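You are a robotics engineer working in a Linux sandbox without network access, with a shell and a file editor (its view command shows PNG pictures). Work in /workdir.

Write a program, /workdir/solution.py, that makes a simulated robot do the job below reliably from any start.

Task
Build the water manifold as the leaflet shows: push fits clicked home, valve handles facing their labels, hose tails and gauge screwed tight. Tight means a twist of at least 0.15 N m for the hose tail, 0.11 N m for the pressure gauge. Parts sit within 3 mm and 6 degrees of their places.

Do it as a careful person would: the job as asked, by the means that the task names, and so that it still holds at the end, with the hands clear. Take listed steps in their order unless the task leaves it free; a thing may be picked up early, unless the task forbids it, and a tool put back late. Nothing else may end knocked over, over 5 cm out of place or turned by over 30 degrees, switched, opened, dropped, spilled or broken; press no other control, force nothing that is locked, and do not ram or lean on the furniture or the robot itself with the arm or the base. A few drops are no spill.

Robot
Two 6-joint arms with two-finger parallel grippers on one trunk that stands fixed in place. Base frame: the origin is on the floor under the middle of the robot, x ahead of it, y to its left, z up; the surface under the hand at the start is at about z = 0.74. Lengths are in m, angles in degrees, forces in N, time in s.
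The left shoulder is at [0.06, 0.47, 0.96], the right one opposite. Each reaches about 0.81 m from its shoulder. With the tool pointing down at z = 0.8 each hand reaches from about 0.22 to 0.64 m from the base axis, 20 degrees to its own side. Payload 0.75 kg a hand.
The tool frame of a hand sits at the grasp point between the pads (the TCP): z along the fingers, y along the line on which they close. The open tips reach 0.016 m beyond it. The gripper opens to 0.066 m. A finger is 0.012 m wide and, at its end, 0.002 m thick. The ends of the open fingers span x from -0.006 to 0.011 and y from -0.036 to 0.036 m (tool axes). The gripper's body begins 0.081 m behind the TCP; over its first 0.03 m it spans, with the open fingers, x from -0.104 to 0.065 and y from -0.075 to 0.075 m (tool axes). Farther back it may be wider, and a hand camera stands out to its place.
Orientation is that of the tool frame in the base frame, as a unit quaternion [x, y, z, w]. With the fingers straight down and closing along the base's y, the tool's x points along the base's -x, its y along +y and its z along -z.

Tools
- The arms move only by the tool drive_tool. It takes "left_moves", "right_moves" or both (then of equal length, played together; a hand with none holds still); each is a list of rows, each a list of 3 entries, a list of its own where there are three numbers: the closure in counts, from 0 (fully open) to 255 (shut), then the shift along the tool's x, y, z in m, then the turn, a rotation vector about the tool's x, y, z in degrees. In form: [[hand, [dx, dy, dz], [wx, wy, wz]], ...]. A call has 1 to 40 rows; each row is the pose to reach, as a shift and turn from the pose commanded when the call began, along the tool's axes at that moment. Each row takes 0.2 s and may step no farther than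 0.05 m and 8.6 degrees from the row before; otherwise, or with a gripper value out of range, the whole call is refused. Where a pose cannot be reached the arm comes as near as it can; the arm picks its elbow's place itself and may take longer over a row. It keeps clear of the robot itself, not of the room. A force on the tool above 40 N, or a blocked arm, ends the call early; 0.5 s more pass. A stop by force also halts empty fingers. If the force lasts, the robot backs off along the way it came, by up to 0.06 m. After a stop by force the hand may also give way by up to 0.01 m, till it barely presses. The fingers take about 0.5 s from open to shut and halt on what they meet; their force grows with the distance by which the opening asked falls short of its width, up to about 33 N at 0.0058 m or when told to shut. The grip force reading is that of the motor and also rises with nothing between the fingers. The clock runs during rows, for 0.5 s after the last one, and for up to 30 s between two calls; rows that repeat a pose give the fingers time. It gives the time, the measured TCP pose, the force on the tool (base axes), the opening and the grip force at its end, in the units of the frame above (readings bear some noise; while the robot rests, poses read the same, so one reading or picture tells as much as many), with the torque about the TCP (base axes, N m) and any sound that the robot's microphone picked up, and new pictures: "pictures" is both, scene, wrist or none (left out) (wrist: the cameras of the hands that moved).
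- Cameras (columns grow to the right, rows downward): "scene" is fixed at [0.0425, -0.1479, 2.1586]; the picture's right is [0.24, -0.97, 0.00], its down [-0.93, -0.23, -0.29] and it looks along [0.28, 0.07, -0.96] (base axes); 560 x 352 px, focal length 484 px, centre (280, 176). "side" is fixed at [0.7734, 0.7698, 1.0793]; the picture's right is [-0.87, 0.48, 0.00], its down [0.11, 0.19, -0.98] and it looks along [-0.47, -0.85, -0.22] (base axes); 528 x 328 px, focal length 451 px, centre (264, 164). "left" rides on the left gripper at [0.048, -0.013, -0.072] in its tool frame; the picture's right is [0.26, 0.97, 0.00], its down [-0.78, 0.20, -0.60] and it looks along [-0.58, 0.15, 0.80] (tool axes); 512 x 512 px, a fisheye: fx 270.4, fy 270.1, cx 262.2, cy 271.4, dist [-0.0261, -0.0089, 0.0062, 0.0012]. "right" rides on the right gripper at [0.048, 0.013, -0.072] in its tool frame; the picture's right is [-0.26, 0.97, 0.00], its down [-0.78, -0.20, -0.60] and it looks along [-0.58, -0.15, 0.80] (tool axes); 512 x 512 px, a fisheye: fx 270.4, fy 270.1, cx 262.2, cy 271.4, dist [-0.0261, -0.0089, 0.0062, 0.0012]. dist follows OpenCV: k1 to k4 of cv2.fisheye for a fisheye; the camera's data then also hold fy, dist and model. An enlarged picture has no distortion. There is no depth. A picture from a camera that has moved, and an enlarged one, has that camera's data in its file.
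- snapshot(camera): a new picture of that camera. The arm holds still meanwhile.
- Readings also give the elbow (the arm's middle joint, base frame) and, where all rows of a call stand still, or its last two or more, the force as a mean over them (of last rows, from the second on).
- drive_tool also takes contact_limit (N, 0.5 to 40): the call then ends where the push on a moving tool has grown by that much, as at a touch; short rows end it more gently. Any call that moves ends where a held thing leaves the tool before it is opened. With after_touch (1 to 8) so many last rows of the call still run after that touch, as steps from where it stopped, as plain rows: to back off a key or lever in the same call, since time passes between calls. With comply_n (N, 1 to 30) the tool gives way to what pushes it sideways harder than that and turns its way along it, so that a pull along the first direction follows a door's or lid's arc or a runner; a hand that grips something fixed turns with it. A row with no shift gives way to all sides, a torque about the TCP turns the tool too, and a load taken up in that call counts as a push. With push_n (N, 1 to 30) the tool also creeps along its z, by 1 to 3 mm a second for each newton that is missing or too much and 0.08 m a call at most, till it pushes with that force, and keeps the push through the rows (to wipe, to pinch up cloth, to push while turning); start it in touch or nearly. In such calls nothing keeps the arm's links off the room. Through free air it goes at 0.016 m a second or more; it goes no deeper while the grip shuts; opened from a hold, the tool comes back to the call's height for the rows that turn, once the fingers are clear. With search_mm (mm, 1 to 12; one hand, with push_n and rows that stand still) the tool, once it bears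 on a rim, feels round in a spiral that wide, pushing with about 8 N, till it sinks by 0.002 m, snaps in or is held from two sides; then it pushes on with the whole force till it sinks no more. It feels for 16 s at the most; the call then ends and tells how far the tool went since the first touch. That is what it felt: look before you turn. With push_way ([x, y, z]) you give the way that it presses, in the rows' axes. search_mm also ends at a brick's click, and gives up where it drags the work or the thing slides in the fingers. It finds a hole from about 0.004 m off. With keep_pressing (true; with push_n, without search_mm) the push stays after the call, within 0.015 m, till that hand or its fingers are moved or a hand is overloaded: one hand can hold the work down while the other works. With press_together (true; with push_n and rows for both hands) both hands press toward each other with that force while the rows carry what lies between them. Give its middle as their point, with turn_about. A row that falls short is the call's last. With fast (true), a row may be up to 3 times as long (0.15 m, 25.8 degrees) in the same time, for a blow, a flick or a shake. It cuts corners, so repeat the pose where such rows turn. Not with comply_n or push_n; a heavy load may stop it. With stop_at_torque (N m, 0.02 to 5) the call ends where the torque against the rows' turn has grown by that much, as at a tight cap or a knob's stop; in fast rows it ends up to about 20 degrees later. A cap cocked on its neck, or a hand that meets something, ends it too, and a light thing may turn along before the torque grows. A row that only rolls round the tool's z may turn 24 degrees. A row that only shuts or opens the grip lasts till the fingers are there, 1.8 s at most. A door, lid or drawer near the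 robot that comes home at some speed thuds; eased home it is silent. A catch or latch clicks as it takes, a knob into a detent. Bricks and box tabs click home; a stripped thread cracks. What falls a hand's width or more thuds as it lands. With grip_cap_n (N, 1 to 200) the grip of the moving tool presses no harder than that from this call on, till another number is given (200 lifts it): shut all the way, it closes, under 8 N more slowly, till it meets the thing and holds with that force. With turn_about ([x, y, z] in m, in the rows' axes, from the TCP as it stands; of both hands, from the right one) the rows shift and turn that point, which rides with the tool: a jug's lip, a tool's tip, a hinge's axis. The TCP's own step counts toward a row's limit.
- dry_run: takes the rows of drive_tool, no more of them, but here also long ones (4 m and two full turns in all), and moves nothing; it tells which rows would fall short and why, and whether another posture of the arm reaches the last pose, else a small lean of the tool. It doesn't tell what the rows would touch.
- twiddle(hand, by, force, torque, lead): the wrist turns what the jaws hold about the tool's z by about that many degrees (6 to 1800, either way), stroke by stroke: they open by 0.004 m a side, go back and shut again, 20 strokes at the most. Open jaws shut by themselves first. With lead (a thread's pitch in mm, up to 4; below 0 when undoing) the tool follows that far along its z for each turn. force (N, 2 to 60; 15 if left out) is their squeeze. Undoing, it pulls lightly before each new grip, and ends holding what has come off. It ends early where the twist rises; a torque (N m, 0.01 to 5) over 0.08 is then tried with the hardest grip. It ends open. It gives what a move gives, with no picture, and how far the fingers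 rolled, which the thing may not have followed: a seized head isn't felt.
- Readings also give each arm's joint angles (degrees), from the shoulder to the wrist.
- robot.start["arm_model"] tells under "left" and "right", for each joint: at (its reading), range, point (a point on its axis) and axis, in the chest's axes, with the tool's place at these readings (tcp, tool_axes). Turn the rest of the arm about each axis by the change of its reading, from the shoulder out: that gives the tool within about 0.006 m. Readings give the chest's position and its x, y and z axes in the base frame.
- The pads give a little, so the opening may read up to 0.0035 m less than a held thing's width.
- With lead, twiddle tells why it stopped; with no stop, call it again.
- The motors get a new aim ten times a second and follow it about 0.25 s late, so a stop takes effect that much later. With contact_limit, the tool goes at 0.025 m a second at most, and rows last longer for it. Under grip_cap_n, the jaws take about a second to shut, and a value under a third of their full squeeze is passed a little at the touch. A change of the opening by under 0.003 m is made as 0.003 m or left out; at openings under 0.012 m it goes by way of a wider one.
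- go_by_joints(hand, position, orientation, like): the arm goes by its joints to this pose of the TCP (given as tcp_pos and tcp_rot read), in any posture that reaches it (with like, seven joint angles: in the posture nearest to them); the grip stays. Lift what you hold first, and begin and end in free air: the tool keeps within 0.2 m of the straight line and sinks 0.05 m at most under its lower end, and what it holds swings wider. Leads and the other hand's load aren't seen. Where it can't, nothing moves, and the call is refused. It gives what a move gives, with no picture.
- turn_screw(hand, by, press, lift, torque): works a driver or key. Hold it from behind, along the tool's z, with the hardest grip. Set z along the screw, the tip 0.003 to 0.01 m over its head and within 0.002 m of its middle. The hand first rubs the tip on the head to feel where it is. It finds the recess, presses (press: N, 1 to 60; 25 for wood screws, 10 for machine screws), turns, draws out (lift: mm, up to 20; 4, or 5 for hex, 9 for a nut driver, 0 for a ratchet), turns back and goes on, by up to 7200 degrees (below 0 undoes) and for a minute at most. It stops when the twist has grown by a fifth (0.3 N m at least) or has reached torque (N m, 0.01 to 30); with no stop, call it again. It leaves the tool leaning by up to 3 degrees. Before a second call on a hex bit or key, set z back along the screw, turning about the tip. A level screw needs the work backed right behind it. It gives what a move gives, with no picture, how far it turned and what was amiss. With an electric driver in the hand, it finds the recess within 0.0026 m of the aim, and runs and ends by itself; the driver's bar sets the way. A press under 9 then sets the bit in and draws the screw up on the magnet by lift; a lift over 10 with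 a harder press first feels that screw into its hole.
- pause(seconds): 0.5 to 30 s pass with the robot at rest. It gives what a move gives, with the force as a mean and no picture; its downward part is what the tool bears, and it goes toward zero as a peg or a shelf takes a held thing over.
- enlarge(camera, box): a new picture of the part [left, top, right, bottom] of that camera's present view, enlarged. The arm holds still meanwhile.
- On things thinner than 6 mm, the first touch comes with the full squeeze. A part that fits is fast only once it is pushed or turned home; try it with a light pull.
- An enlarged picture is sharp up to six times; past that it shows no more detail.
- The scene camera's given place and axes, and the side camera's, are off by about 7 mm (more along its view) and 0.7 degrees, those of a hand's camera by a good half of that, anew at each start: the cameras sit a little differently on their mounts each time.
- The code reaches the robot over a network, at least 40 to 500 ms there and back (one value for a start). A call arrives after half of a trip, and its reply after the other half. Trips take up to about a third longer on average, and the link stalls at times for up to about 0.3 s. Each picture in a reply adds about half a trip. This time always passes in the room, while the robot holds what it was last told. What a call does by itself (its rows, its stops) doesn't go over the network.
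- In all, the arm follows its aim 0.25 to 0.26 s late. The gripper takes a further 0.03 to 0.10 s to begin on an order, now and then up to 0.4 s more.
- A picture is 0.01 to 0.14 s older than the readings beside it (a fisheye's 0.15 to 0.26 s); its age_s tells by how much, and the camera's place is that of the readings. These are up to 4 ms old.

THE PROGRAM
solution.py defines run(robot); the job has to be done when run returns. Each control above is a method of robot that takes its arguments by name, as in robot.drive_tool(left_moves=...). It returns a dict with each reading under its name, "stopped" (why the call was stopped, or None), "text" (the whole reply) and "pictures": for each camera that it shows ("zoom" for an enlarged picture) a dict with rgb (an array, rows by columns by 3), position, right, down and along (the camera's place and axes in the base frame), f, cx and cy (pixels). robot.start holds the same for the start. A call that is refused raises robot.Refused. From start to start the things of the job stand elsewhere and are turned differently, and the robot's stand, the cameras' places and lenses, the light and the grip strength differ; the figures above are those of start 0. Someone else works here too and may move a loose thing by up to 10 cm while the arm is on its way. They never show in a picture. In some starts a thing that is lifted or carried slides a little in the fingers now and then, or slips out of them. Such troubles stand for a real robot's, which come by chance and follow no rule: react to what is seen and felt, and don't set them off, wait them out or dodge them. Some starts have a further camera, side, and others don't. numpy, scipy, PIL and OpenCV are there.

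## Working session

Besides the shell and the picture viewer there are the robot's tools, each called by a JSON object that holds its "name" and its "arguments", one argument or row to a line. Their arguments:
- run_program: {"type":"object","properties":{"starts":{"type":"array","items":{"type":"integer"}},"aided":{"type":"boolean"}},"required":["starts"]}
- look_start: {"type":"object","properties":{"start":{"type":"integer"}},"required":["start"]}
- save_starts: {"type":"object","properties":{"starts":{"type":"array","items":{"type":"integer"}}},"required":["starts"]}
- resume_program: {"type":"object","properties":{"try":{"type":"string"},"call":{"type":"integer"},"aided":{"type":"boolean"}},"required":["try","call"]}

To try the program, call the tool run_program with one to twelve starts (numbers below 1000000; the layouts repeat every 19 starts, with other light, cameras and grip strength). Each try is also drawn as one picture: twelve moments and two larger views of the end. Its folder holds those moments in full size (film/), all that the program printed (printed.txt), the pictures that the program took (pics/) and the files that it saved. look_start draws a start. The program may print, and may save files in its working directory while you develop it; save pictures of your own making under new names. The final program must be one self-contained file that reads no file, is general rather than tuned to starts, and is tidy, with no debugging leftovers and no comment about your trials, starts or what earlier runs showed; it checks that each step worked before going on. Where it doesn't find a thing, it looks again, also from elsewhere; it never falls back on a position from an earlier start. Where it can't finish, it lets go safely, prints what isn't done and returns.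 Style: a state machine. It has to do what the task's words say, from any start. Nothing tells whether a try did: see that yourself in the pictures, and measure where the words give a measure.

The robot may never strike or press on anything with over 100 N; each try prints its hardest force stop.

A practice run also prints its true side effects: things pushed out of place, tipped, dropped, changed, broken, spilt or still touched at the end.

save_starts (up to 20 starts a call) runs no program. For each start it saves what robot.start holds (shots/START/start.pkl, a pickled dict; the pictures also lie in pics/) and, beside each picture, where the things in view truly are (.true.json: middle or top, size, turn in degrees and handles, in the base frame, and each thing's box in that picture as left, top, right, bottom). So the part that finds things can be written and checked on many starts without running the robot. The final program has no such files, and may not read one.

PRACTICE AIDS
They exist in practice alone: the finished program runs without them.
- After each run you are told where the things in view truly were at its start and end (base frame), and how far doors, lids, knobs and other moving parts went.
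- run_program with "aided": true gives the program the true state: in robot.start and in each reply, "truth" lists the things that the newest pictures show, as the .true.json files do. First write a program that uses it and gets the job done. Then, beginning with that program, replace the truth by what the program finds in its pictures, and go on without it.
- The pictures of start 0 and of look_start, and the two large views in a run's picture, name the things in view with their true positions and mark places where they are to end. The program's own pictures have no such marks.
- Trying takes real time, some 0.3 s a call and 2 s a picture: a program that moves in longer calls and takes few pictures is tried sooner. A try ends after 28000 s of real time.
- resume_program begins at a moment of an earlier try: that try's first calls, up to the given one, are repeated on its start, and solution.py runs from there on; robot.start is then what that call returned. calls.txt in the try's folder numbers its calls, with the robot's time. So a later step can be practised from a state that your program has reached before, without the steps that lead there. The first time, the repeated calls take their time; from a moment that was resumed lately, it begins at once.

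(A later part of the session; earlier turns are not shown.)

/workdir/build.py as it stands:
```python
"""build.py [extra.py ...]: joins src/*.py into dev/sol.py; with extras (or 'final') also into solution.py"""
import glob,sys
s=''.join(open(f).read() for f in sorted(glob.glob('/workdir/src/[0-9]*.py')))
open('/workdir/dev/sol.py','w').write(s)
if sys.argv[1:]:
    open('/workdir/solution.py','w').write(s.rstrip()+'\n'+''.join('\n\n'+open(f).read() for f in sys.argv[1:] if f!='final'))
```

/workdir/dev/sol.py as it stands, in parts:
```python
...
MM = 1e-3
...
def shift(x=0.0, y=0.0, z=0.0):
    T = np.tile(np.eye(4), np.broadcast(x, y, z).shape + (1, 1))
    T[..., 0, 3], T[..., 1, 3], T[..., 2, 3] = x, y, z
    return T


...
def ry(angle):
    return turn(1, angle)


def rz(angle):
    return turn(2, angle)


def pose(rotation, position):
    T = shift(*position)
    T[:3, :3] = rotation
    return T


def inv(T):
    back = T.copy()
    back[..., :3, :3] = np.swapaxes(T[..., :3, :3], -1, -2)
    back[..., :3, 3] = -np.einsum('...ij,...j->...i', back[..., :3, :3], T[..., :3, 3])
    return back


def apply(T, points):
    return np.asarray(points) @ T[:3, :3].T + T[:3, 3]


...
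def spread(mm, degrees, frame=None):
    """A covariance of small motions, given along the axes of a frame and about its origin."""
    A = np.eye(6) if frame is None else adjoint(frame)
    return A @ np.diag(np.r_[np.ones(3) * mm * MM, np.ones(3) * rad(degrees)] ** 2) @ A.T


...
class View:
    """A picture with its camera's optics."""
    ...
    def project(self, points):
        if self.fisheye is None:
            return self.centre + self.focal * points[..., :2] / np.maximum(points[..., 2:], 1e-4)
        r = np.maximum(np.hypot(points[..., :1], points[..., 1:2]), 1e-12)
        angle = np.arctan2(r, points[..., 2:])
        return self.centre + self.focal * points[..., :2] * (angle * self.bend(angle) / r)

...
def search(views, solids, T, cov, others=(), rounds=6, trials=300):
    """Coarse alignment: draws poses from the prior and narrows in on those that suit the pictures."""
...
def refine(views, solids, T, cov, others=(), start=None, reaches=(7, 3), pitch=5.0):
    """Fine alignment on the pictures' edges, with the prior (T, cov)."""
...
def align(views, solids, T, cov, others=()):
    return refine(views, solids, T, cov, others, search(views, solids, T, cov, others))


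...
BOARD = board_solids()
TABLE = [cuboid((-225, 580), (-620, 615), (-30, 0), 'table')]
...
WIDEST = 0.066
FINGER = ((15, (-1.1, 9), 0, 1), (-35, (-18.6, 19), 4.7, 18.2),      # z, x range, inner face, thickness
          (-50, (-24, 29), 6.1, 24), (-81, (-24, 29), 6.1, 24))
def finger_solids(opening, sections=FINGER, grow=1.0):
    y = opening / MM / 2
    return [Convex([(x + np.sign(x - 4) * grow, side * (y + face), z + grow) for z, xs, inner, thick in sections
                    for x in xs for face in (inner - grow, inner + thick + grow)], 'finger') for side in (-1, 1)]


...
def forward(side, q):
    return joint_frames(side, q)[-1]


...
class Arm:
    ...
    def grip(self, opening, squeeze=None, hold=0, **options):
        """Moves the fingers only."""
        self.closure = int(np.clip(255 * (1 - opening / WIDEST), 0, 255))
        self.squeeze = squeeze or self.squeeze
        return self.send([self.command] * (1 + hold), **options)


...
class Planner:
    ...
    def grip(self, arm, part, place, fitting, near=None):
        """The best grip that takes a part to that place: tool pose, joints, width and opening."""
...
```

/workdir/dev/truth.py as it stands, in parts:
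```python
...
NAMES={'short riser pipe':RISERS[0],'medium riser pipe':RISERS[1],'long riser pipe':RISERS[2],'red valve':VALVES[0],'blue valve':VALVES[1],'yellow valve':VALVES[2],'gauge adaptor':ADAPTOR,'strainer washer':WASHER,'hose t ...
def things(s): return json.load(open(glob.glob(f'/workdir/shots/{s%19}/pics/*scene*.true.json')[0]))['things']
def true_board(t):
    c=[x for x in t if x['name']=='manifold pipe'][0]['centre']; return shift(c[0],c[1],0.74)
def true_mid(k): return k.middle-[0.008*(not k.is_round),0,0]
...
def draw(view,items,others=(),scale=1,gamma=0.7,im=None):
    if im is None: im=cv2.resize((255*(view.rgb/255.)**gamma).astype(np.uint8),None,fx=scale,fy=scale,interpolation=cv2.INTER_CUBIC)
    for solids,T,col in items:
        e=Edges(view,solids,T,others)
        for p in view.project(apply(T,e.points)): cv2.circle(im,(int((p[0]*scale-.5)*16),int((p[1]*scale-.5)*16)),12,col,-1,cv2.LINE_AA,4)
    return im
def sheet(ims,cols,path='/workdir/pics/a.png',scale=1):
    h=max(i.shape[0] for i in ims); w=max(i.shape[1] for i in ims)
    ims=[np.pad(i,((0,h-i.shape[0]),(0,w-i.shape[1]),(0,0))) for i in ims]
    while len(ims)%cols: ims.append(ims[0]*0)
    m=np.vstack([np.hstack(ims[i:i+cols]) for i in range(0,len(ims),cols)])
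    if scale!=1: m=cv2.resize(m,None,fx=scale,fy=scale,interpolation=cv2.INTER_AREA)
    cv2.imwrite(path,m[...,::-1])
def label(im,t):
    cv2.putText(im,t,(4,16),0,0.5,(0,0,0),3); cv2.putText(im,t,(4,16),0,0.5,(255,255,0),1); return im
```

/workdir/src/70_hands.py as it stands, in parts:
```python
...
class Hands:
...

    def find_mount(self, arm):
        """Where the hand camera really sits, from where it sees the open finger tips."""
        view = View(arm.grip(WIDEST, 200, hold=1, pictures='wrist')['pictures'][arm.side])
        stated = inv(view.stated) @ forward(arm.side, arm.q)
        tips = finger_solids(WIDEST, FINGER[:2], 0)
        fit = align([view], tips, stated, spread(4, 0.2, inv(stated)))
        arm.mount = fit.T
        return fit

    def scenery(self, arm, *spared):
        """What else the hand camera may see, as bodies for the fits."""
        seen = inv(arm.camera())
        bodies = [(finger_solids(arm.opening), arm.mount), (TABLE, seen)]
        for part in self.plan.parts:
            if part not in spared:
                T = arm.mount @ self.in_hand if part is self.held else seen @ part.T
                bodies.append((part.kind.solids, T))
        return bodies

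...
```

View /workdir/pics/a.png

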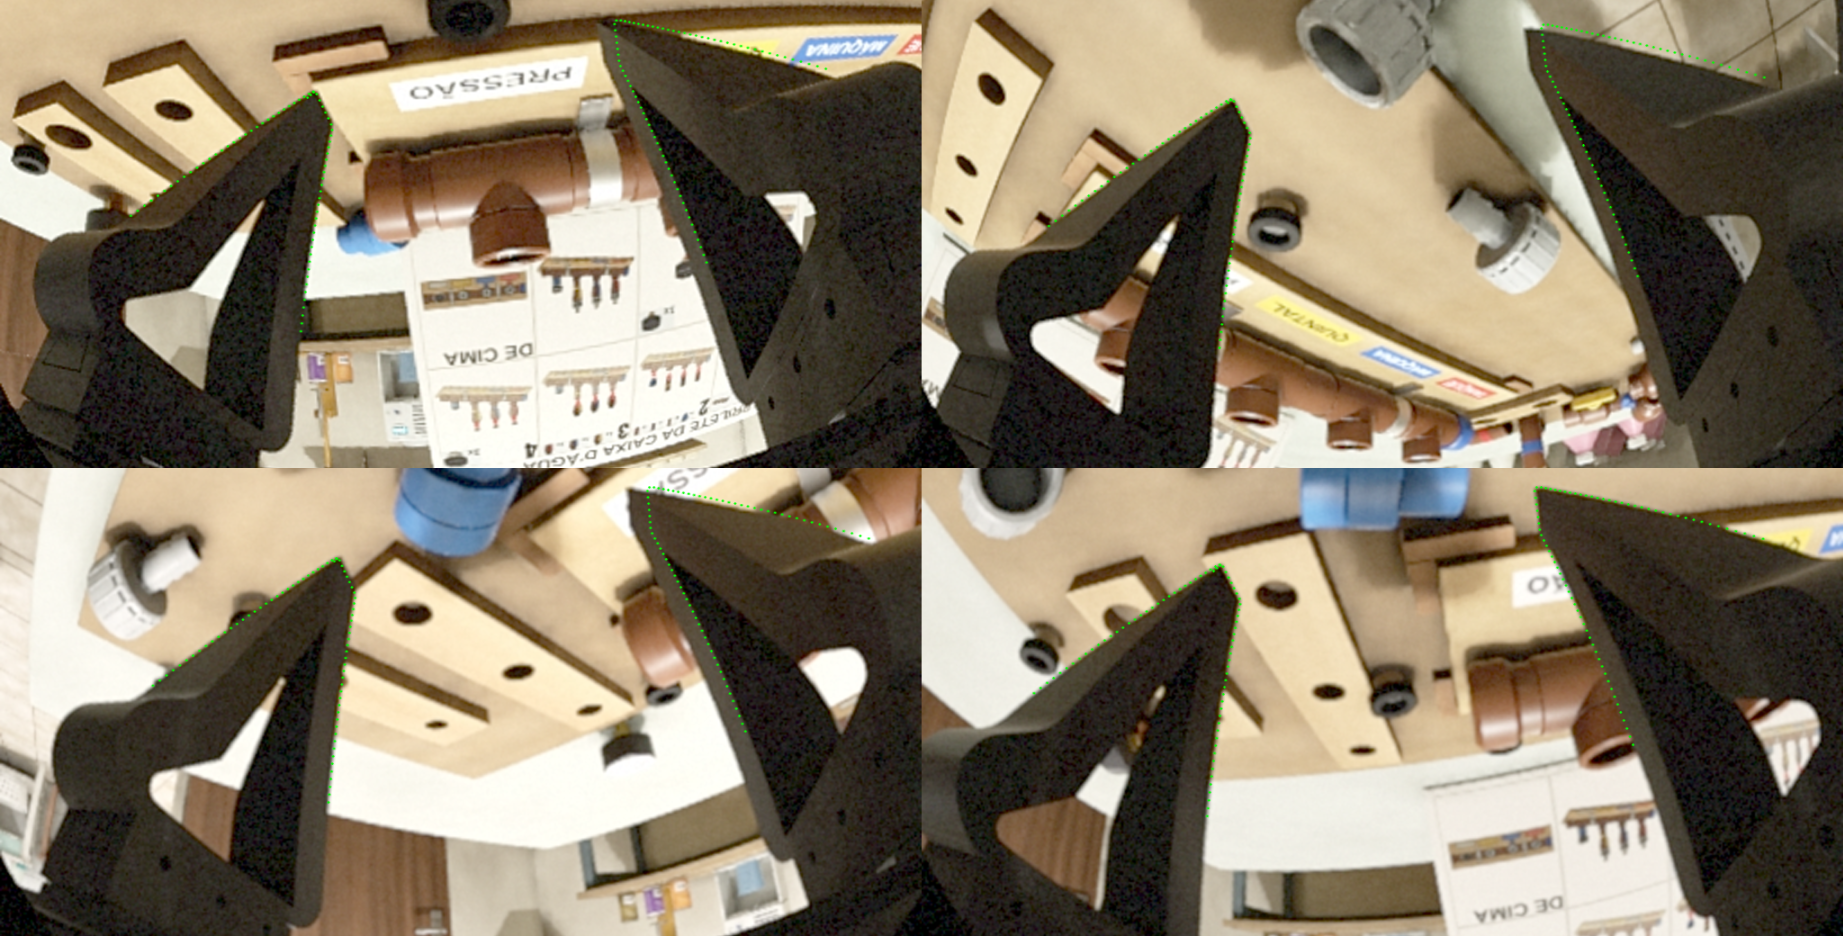

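```bash
cd /workdir/dev && cat > t14.py <<'E'
from truth import *
import time
def mount_fit(view,stated):
    tips = finger_solids(WIDEST, FINGER[:2], 0); doubt=spread(4, 0.3, inv(stated))
    fits=[refine([view],tips,stated,doubt,start=search([view],tips,shift(z=d)@stated,spread([4,4,1.5],0.1,inv(stated)),rounds=4,trials=150)) for d in np.arange(-0.012,0.0121,0.004)]
    return fits
for f in sorted(glob.glob('/workdir/runs/012_start*/log.pkl')):
    d=pickle.load(open(f,'rb'))
    for side in('left','right'):
        cs=[c for c in d['close'] if c['side']==side]
        for c in cs[:2]:
            v=View(c['fish']); j=json.load(open(f'/workdir/start0/pics/000_{side}.json'))
            s=1 if side=='right' else -1
            R=np.array([[-s*0.2588,0.9659,0],[-0.7763,-s*0.208,-0.595],[-0.5747,-s*0.154,0.8037]]).T
            u,_,vv=np.linalg.svd(R); stated=inv(pose(u@vv,[0.048,s*0.013,-0.072]))
            t=time.time(); fits=mount_fit(v,stated); b=max(fits,key=lambda f:f.share)
            print(f[-12:-8],side[0],np.array([f.share for f in fits]),(inv(b.T)[:3,3]*1000).round(1),(inv(c['mount'])[:3,3]*1000).round(1),round(time.time()-t,1))
E
python t14.py; cat ../start0/pics/000_right.json
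```

```text
1008 l [0.74 1.   1.   1.   1.   0.56 0.54] [ 48.4 -14.8 -69.2] [ 48.7 -14.7 -69.1] 0.2
1008 l [0.89 0.95 0.94 0.94 0.95 0.72 0.94] [ 48.4 -14.9 -69.3] [ 48.7 -14.7 -69.1] 0.2
1008 r [0.66 0.66 0.67 0.83 0.83 0.79 0.79] [ 50.8  13.9 -74.9] [ 50.6  14.1 -75.5] 0.2
1008 r [0.67 0.71 0.71 0.79 0.94 0.94 0.94] [ 52.6  16.8 -81.5] [ 50.6  14.1 -75.5] 0.2
1010 l [0.69 0.69 0.86 0.86 0.86 0.86 0.66] [ 47.3 -13.5 -74.8] [ 47.4 -13.6 -74.5] 0.2
1010 l [0.67 0.94 0.94 0.94 0.94 0.95 0.94] [ 47.2 -13.5 -74.8] [ 47.4 -13.6 -74.5] 0.2
1010 r [0.59 0.73 0.82 0.99 0.99 0.99 0.99] [ 52.2  16.5 -77.4] [ 50.   13.8 -71.9] 0.2
1010 r [0.48 0.76 0.76 0.76 0.76 0.61 0.61] [ 50.4  13.8 -71.2] [ 50.   13.8 -71.9] 0.2
1011 l [0.69 0.69 0.95 0.95 0.95 0.95 0.95] [ 49.4 -14.  -75.4] [ 49.5 -14.  -75.3] 0.2
1011 l [0.66 0.77 0.77 0.9  0.9  0.9  0.65] [ 49.3 -14.1 -75.5] [ 49.5 -14.  -75.3] 0.2
1011 r [0.75 0.75 0.84 0.84 0.84 0.68 0.64] [ 48.2  15.3 -70.7] [ 48.3  15.2 -70.6] 0.2
1011 r [0.74 0.91 0.91 0.91 0.91 0.91 0.5 ] [ 48.2  15.3 -70.8] [ 48.3  15.2 -70.6] 0.2
1012 l [0.77 0.93 0.93 0.93 0.93 0.93 0.71] [ 47.7 -15.2 -72.1] [ 47.9 -15.  -72. ] 0.2
1012 l [0.84 0.84 0.89 0.89 0.89 0.89 0.47] [ 47.7 -15.2 -72.1] [ 47.9 -15.  -72. ] 0.2
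1012 r [0.77 0.77 0.83 0.83 0.83 0.83 0.83] [ 48.   12.6 -75.8] [ 48.2  12.5 -75.7] 0.3
1012 r [0.64 0.88 0.98 0.98 0.98 0.98 0.97] [ 48.   12.6 -75.8] [ 48.2  12.5 -75.7] 0.2
1013 l [0.68 0.68 0.68 0.68 0.84 0.84 0.84] [ 52.7 -11.8 -77.2] [ 52.9 -11.6 -77.1] 0.2
1013 l [0.5  0.69 0.69 0.94 0.94 0.94 0.94] [ 52.8 -11.8 -77.2] [ 52.9 -11.6 -77.1] 0.2
1013 r [0.88 0.98 0.98 0.98 0.98 0.98 0.98] [ 45.9  12.1 -74.6] [ 46.   12.  -74.6] 0.2
1013 r [0.84 0.84 0.95 0.95 0.95 0.95 0.68] [ 45.9  12.2 -74.8] [ 46.   12.  -74.6] 0.2
1016 l [0.52 0.52 0.58 0.58 0.58 0.55 0.5 ] [ 45.  -10.4 -73.8] [ 45.2 -10.2 -73.5] 0.3
1016 l [0.63 0.84 0.84 0.84 0.84 0.84 0.58] [ 45.1 -10.3 -73.6] [ 45.2 -10.2 -73.5] 0.2
1016 r [0.74 0.75 0.81 0.81 0.81 0.81 0.79] [ 50.7  13.5 -74.4] [ 50.8  13.5 -74.4] 0.2
1016 r [0.8  0.8  0.88 0.88 0.88 0.88 0.87] [ 50.7  13.5 -74.4] [ 50.8  13.5 -74.4] 0.2
1020 l [0.74 0.98 0.97 0.98 0.97 0.97 0.5 ] [ 48.9 -13.6 -67.4] [ 49.1 -13.4 -67.3] 0.2
1020 l [0.99 0.99 0.99 0.99 0.98 0.72 0.57] [ 48.9 -13.6 -67.4] [ 49.1 -13.4 -67.3] 0.2
1020 r [0.91 0.99 0.99 0.99 0.99 0.72 0.71] [ 43.9   9.6 -73.5] [ 43.9   9.5 -73.5] 0.2
1020 r [0.88 0.94 0.94 0.94 0.94 0.66 0.66] [ 43.9   9.6 -73.4] [ 43.9   9.5 -73.5] 0.3
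1023 l [0.95 0.95 0.95 0.96 0.5  0.5  0.85] [ 43.9 -11.9 -65.5] [ 44.  -11.7 -65.7] 0.2
1023 l [0.88 0.89 0.88 0.89 0.68 0.5  0.5 ] [ 43.9 -11.8 -65.5] [ 44.  -11.7 -65.7] 0.3
1023 r [0.5  0.7  0.7  0.7  0.7  0.7  0.65] [ 46.8   7.6 -75.6] [ 46.9   7.5 -75.5] 0.2
1023 r [0.59 0.82 0.81 0.81 0.81 0.81 0.82] [ 46.8   7.7 -75.6] [ 46.9   7.5 -75.5] 0.3
1024 l [0.67 0.82 0.93 0.93 0.93 0.93 0.67] [ 48.3 -14.  -74.9] [ 48.5 -13.9 -74.6] 0.3
1024 l [0.8  0.86 0.98 0.98 0.98 0.98 0.98] [ 48.3 -14.  -74.6] [ 48.5 -13.9 -74.6] 0.2
1024 r [0.78 0.78 0.78 0.87 0.87 0.87 0.77] [ 49.6  16.2 -73.8] [ 50.   16.1 -73.6] 0.2
1024 r [0.76 0.76 0.76 0.95 0.95 0.95 0.88] [ 49.7  16.2 -73.9] [ 50.   16.1 -73.6] 0.3
1026 l [0.43 0.59 0.77 0.87 0.87 0.87 0.87] [ 50.7 -15.3 -79.6] [ 50.8 -15.2 -79.4] 0.2
1026 l [0.71 0.81 0.81 0.81 0.86 0.86 0.86] [ 50.8 -15.4 -79.7] [ 50.8 -15.2 -79.4] 0.2
1026 r [0.74 0.74 0.79 0.79 0.84 0.84 0.84] [ 53.   10.4 -80.7] [ 50.6   7.5 -73.1] 0.2
1026 r [0.58 0.58 0.81 0.99 0.99 0.99 0.99] [ 53.1  10.5 -80.8] [ 50.6   7.5 -73.1] 0.2
{"position": [0.3274, -0.1677, 1.0807], "right": [0.252, 0.9676, -0.0119], "down": [0.7835, -0.1968, 0.5893], "along": [0.5679, -0.1578, -0.8078], "f": 270.4, "cx": 262.2, "cy": 271.4, "fy": 270.1, "dist": [-0.0261, -0.0089, 0.0062, 0.0012], "model": "fisheye", "age_s": 0.2}
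```

```bash
cd /workdir/dev && cat > t14.py <<'E'
from truth import *
import time
def mount_fit(view,stated):
    tips = finger_solids(WIDEST, FINGER[:2], 0); doubt=spread(4, 0.3, inv(stated))
    fits=[refine([view],tips,stated,doubt,start=search([view],tips,shift(z=d)@stated,spread(3,0.1,inv(stated)),rounds=5,trials=300)) for d in np.arange(-0.012,0.0121,0.006)]
    return fits
for f in sorted(glob.glob('/workdir/runs/012_start*/log.pkl')):
    d=pickle.load(open(f,'rb'))
    for side in('left','right'):
        cs=[c for c in d['close'] if c['side']==side]; o=[]
        for c in cs[:4]:
            p=dict(c['fish']); p['rgb']=np.maximum(p['rgb'],cv2.imread(f.replace('log.pkl',f'pics/000_{side}.png'))[...,::-1]); v=View(p)
            s=1 if side=='right' else -1
            R=np.array([[-s*0.2588,0.9659,0],[-0.7763,-s*0.208,-0.595],[-0.5747,-s*0.154,0.8037]]).T
            u,_,vv=np.linalg.svd(R); stated=inv(pose(u@vv,[0.048,s*0.013,-0.072]))
            t=time.time(); fits=mount_fit(v,stated); b=max(fits,key=lambda f:f.share); o.append(np.r_[inv(b.T)[:3,3]*1000,b.share,sum(f.share>b.share-0.02 for f in fits)])
        o=np.array(o); print(f[-12:-8],side[0],o[:,:3].mean(0),o[:,:3].std(0),o[:,3],o[:,4])
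E
python t14.py
```

```text
1008 l [ 48.37 -14.83 -69.22] [0.02 0.02 0.03] [1.   0.99 1.   0.99] [4. 5. 5. 4.]
1008 r [ 52.6   16.78 -81.5 ] [0.02 0.03 0.05] [0.97 0.98 1.   1.  ] [4. 4. 4. 4.]
1010 l [ 47.24 -13.46 -74.66] [0.01 0.01 0.02] [0.99 0.98 0.99 0.96] [5. 5. 5. 5.]
1010 r [ 52.17  16.51 -77.41] [0.02 0.03 0.06] [1.   0.95 1.   0.99] [4. 4. 4. 4.]
1011 l [ 49.31 -14.05 -75.23] [0.01 0.01 0.04] [1.   0.99 1.   1.  ] [5. 5. 5. 5.]
1011 r [ 48.15  15.27 -70.64] [0.02 0.01 0.02] [1.   0.99 1.   0.99] [5. 5. 5. 5.]
1012 l [ 47.63 -15.19 -72.04] [0.01 0.02 0.02] [1.   0.98 1.   1.  ] [5. 5. 5. 5.]
1012 r [ 47.95  12.61 -75.76] [0.01 0.   0.01] [1.   0.99 1.   0.99] [5. 5. 5. 5.]
1013 l [ 52.81 -11.8  -77.14] [0.01 0.02 0.04] [0.99 1.   1.   1.  ] [4. 4. 4. 4.]
1013 r [ 45.9   12.07 -74.62] [0.   0.02 0.03] [1.   1.   0.99 1.  ] [5. 5. 5. 5.]
1016 l [ 45.07 -10.36 -73.6 ] [0.02 0.01 0.03] [0.98 0.99 0.98 1.  ] [5. 5. 5. 5.]
1016 r [ 50.73  13.51 -74.3 ] [0.01 0.01 0.04] [1.   0.99 1.   0.99] [5. 5. 5. 5.]
1020 l [ 48.89 -13.61 -67.39] [0.01 0.01 0.04] [1.   1.   1.   0.99] [5. 5. 5. 5.]
1020 r [ 43.89   9.61 -73.43] [0.02 0.01 0.02] [0.99 0.99 0.96 0.99] [4. 5. 5. 5.]
1023 l [ 43.96 -11.8  -65.38] [0.   0.01 0.02] [1.   0.99 1.   0.98] [4. 4. 3. 4.]
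1023 r [ 46.76   7.67 -75.49] [0.01 0.   0.03] [0.97 1.   0.97 0.96] [5. 5. 5. 5.]
1024 l [ 48.32 -14.03 -74.63] [0.01 0.02 0.07] [0.99 1.   1.   1.  ] [5. 5. 5. 5.]
1024 r [ 49.59  16.23 -73.78] [0.01 0.03 0.02] [1.   1.   0.98 0.96] [5. 5. 5. 5.]
1026 l [ 50.72 -15.31 -79.59] [0.01 0.02 0.02] [1.   0.99 0.99 1.  ] [4. 4. 4. 4.]
1026 r [ 53.01  10.47 -80.67] [0.01 0.02 0.03] [0.99 1.   1.   1.  ] [4. 4. 4. 4.]
```

```bash
cd /workdir && python - <<'E'
import re
s=open('src/70_hands.py').read()
a=s.index("    def find_mount"); b=s.index("    def scenery")
s=s[:a]+'''    def find_mount(self, arm):
        """Where the hand camera really sits, from where it sees the open finger tips.

        The brighter of two pictures, pixel by pixel, leaves little but the fingers dark."""
        picture = dict(arm.grip(WIDEST, 200, hold=1, pictures='wrist')['pictures'][arm.side])
        if self.robot.start[arm.side + '_opening'] > WIDEST - MM and arm.side in self.robot.start['pictures']:
            picture['rgb'] = np.maximum(picture['rgb'], self.robot.start['pictures'][arm.side]['rgb'])
        view = View(picture)
        stated = inv(view.stated) @ forward(arm.side, arm.q)
        tips = finger_solids(WIDEST, FINGER[:2], 0)
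        starts = [search([view], tips, shift(z=k * 0.006) @ stated, spread(3, 0.1, inv(stated))) for k in range(-2, 3)]
        fits = [refine([view], tips, stated, spread(4, 0.3, inv(stated)), start=start) for start in starts]
        arm.mount = max(fits, key=lambda fit: fit.share).T

'''+s[b:]
open('src/70_hands.py','w').write(s)
E
python build.py; cd dev; cat > t15.py <<'E'
from truth import *
import time,sys
data=[]
for f in sorted(glob.glob('/workdir/runs/012_start*/log.pkl')):
    d=pickle.load(open(f,'rb')); TB=true_board(d['truth']); s=f[-12:-8]
    for c in d['close']:
        if c['share']<0.55 or (c['side']=='right' and s in('1008','1010','1026')): continue
        rgb,focal,centre,stated=c['zoom']; r,dn,al,p=stated[:3].T
        z=View(dict(rgb=rgb,f=focal[0],fy=focal[1],cx=centre[0],cy=centre[1],right=r,down=dn,along=al,position=p)); fv=View(c['fish'])
        data.append(dict(s=s,x=c['x'],TB=TB,seen=c['fit'],mount=c['mount'],zoom=dict(rgb=rgb,f=focal[0],fy=focal[1],cx=centre[0],cy=centre[1],right=r,down=dn,along=al,position=p),turn=inv(z.stated)@fv.stated,fish=c['fish']))
print(len(data),[ (k,sum(d['x']['name']==k for d in data)) for k in NAMES]); print(data[0]['turn'],data[0]['zoom']['rgb'].shape,data[0]['zoom']['f'],data[0]['zoom']['cx'])
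pickle.dump(data,open('close.pkl','wb'))
E
python t15.py
```

```text
131 [('short riser pipe', 9), ('medium riser pipe', 12), ('long riser pipe', 8), ('red valve', 11), ('blue valve', 11), ('yellow valve', 5), ('gauge adaptor', 14), ('strainer washer', 18), ('hose tail', 35), ('pressure gauge', 8)]
[[ 1.  0. -0.  0.]
 [-0.  1. -0.  0.]
 [ 0.  0.  1.  0.]
 [ 0.  0.  0.  1.]] (512, 512, 3) 548.5 241.5
```

```bash
cd /workdir/dev; cat > t16.py <<'E'
from truth import *
import time,sys
data=pickle.load(open('close.pkl','rb'))
def hyps(x,B):
    k=NAMES[x['name']]; out=[]
    for az in ((x['yaw']+90,x['yaw']-90,x['yaw'],x['yaw']+180) if x['tilt']>5 else [0]):
        for roll in ((0,) if k.is_round else (116,-116) if x['tilt']>20 else np.arange(0,360,20)):
            R=rz(az)@ry(x['tilt'])@rz(roll); out.append(inv(B)@shift(*(x['centre']-apply(R,true_mid(k))))@R)
    return out
print(data[0]['x'])
for d in data:
    x=d['x']; x['yaw']=x.get('yaw',x.get('turn'));k=NAMES[x['name']]; v=View(d['zoom']); seen=d['seen']
    others=[(finger_solids(WIDEST),d['mount']),(BOARD,seen),(TABLE,seen)]
    fits=[align([v],k.solids,seen@T,spread(2,4,shift(*k.middle)),others) for T in hyps(x,d['TB'])]
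    f=max(fits,key=lambda f:f.share); d['T']=f.T; d['share']=f.share
    e=apply(inv(seen)@f.T,true_mid(k))-apply(inv(d['TB']),x['centre'])
    d['e']=e
pickle.dump(data,open('close.pkl','wb'))
for n in NAMES:
    D=[d for d in data if d['x']['name']==n]; print(n,np.array([d['share'] for d in D]),np.median([d['e'] for d in D],0)*1000)
E
time python t16.py
```

```text
{'name': 'red valve', 'centre': [0.566, 0.437, 0.756], 'size': [0.039, 0.055, 0.063], 'yaw': 80.0, 'tilt': 90, 'foot_top_z': [0.728, 0.785]}
short riser pipe [0.74 0.94 0.76 0.89 0.77 0.75 0.82 0.79 0.89] [-0.24 -0.09  1.63]
medium riser pipe [0.75 0.85 0.71 0.7  0.06 0.06 0.79 0.87 0.86 0.65 0.76 0.89] [-0.05  0.    1.43]
long riser pipe [0.07 0.09 0.75 0.73 0.74 0.77 0.76 0.85] [0.29 1.14 1.75]
red valve [0.75 0.7  0.65 0.74 0.53 0.56 0.66 0.72 0.61 0.27 0.35] [0.23 0.15 0.72]
blue valve [0.5  0.61 0.73 0.64 0.54 0.6  0.6  0.67 0.64 0.75 0.6 ] [0.15 0.07 0.8 ]
yellow valve [0.64 0.6  0.58 0.55 0.5 ] [-0.57 -1.09 -2.65]
gauge adaptor [0.81 0.81 0.87 0.86 0.76 0.73 0.68 0.8  0.88 0.87 0.83 0.8  0.86 0.77] [ 0.21 -0.17  1.04]
strainer washer [0.72 0.73 0.74 0.71 0.62 0.68 0.69 0.72 0.63 0.73 0.68 0.73 0.69 0.7  0.64 0.74 0.74 0.69] [-0.01  0.16  0.95]
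hose tail [0.59 0.57 0.35 0.31 0.43 0.53 0.41 0.56 0.36 0.54 0.39 0.6  0.48 0.21 0.19 0.53 0.6  0.47 0.62 0.27 0.34 0.23 0.22 0.56 0.61 0.58 0.49 0.48 0.51 0.27 0.23 0.13 0.21 0.32 0.28] [0.38 0.57 2.8 ]
pressure gauge [0.1  0.22 0.69 0.56 0.43 0.47 0.63 0.64] [0.68 0.03 0.17]
real	0m52.757s
user	0m50.747s
sys	0m4.255s
```

```bash
cd /workdir/dev; cat > t17.py <<'E'
from truth import *
import sys
data=pickle.load(open('close.pkl','rb'))
def crop(d,raw=False,n=300):
    k=NAMES[d['x']['name']]; v=View(d['zoom']); seen=d['seen']; others=[(finger_solids(WIDEST),d['mount']),(BOARD,seen),(TABLE,seen)]
    im=draw(v,[] if raw else [(k.solids,d['T'],(0,255,0))],others,scale=2,gamma=0.6)
    uv=v.project(apply(d['T'],k.corners))*2; c=(uv.min(0)+uv.max(0))/2; h=np.ptp(uv,axis=0).max()/2+25
    M=np.c_[np.eye(2)*n/2/h,n/2-c*n/2/h]
    return label(cv2.warpAffine(im,M,(n,n)),f"{d['s']} {d['share']:.2f} t{d['x']['tilt']}")
if __name__=='__main__':
    ims=[]
    for n in sys.argv[2:]:
        D=sorted([d for d in data if n in d['x']['name']],key=lambda d:-d['share'])[:int(sys.argv[1])]
        ims+=[crop(d,True) for d in D]+[crop(d) for d in D]
    sheet(ims,int(sys.argv[1]))
E
python t17.py 6 tail valve
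```

```text
(no output)
```

View /workdir/pics/a.png

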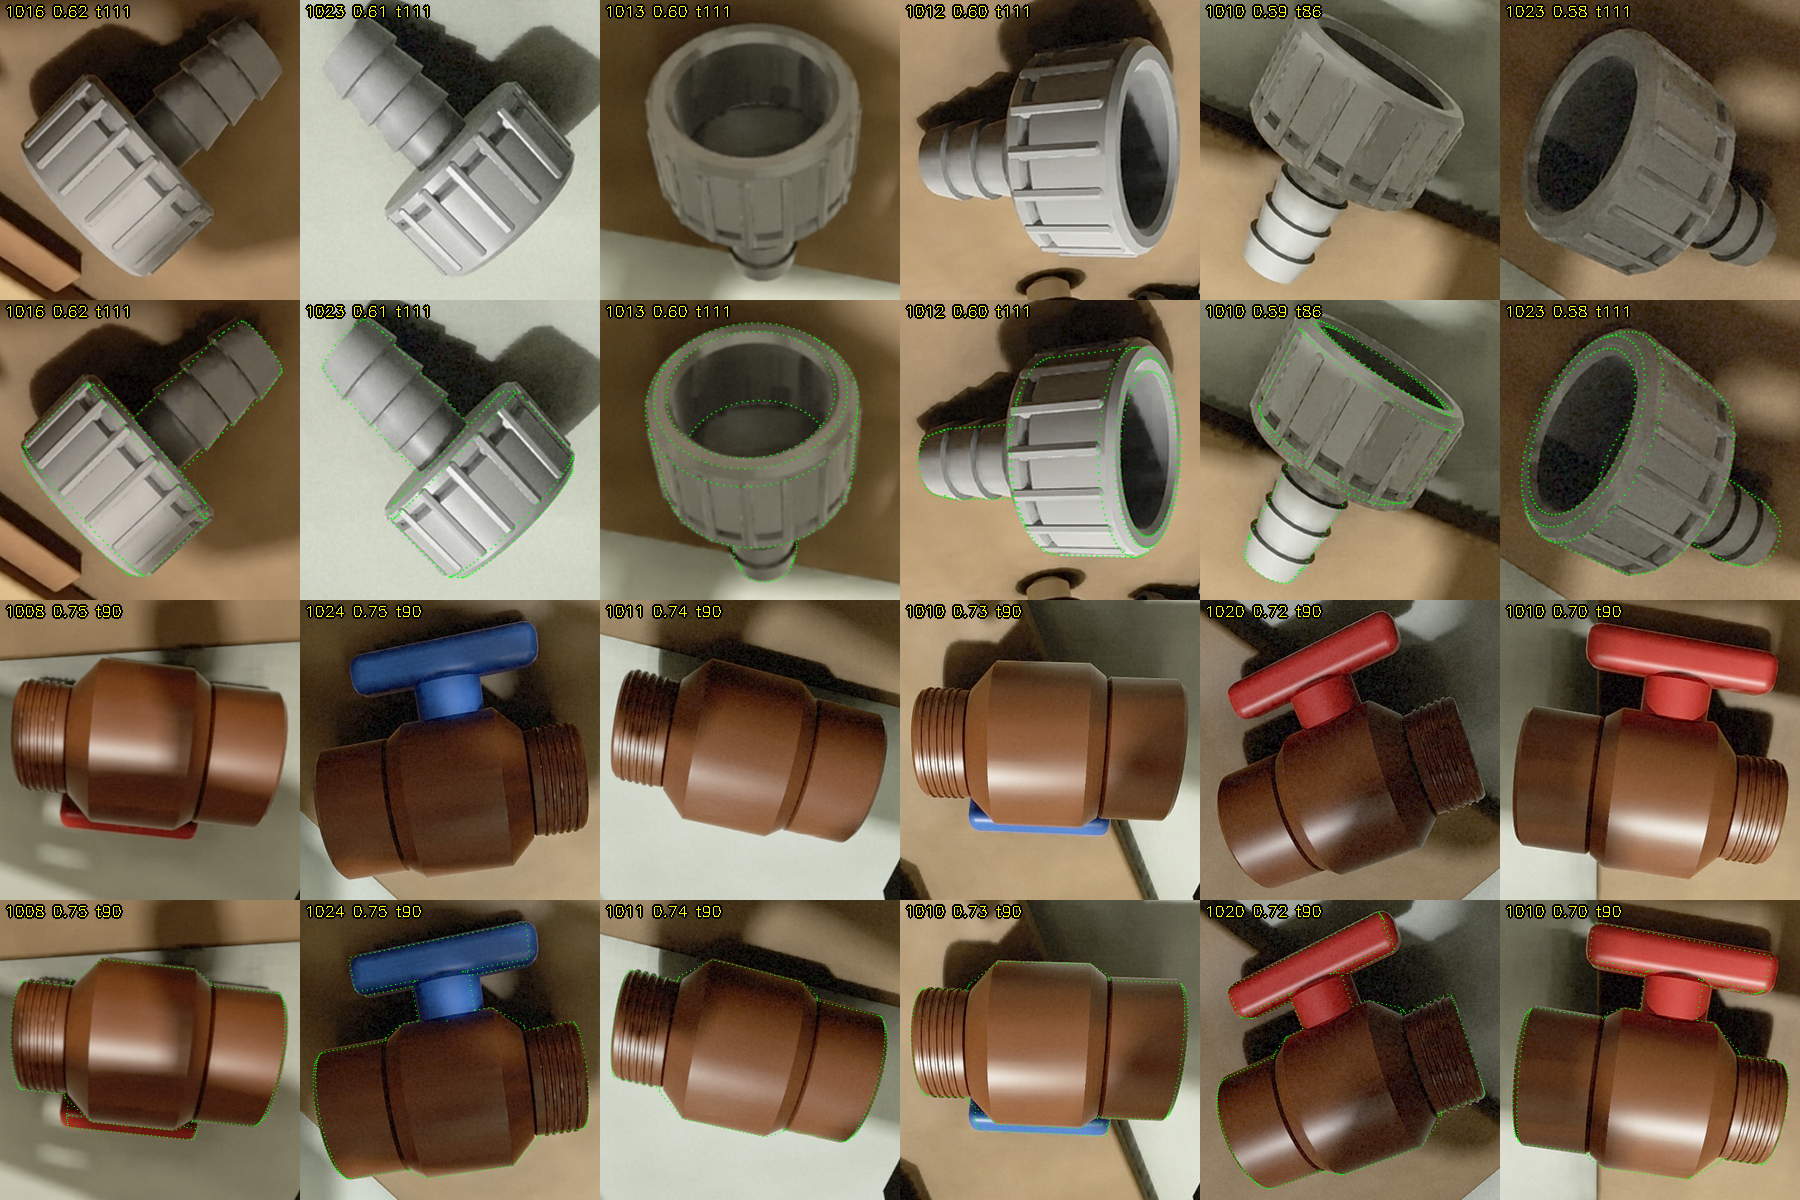

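```bash
cd /workdir/dev; python t17.py 6 adaptor washer "pressure gauge"; python - <<'E'
from truth import *
seen={}
for s in range(19):
    for x in things(s):
        seen.setdefault(x['name'],set()).add((tuple(x['size']),))
for k,v in seen.items(): print(k,v if len(v)<4 else list(v)[:4])
import collections
c=collections.Counter((x['name'],x.get('tilt'),round(x['centre'][2],3),tuple(x.get('foot_top_z',()))) for s in range(19) for x in things(s) if x['name'] in NAMES and 'riser' not in x['name'])
for k,v in sorted(c.items()):
    if v>2: print(k,v)
E
```

```text
strainer washer {((0.024, 0.024, 0.018),)}
short riser pipe {((0.025, 0.025, 0.055),)}
red valve {((0.039, 0.055, 0.063),)}
hose tail {((0.036, 0.036, 0.047),)}
medium riser pipe {((0.025, 0.025, 0.072),)}
blue valve {((0.039, 0.055, 0.063),)}
long riser pipe {((0.025, 0.025, 0.09),)}
yellow valve {((0.039, 0.055, 0.063),)}
gauge adaptor {((0.034, 0.034, 0.044),)}
pressure gauge {((0.042, 0.042, 0.036),)}
manifold pipe {((0.38, 0.11, 0.068),)}
manifold work board {((0.8, 0.33, 0.024),)}
('blue valve', 90, 0.768, (0.74, 0.797)) 16
('gauge adaptor', 0, 0.774, (0.752, 0.796)) 3
('hose tail', 110, 0.755, (0.726, 0.784)) 4
('hose tail', 111, 0.767, (0.735, 0.799)) 5
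('hose tail', 111, 0.767, (0.736, 0.798)) 3
('hose tail', 111, 0.767, (0.736, 0.799)) 7
('hose tail', 111, 0.767, (0.737, 0.798)) 4
('hose tail', 111, 0.767, (0.739, 0.796)) 3
('hose tail', 111, 0.767, (0.742, 0.792)) 3
('hose tail', 111, 0.767, (0.742, 0.793)) 6
('hose tail', 134, 0.761, (0.729, 0.793)) 3
('hose tail', 135, 0.762, (0.732, 0.791)) 3
('pressure gauge', 0, 0.77, (0.752, 0.788)) 13
('red valve', 90, 0.768, (0.74, 0.797)) 14
('strainer washer', 0, 0.761, (0.752, 0.77)) 49
('yellow valve', 90, 0.768, (0.74, 0.797)) 10
```

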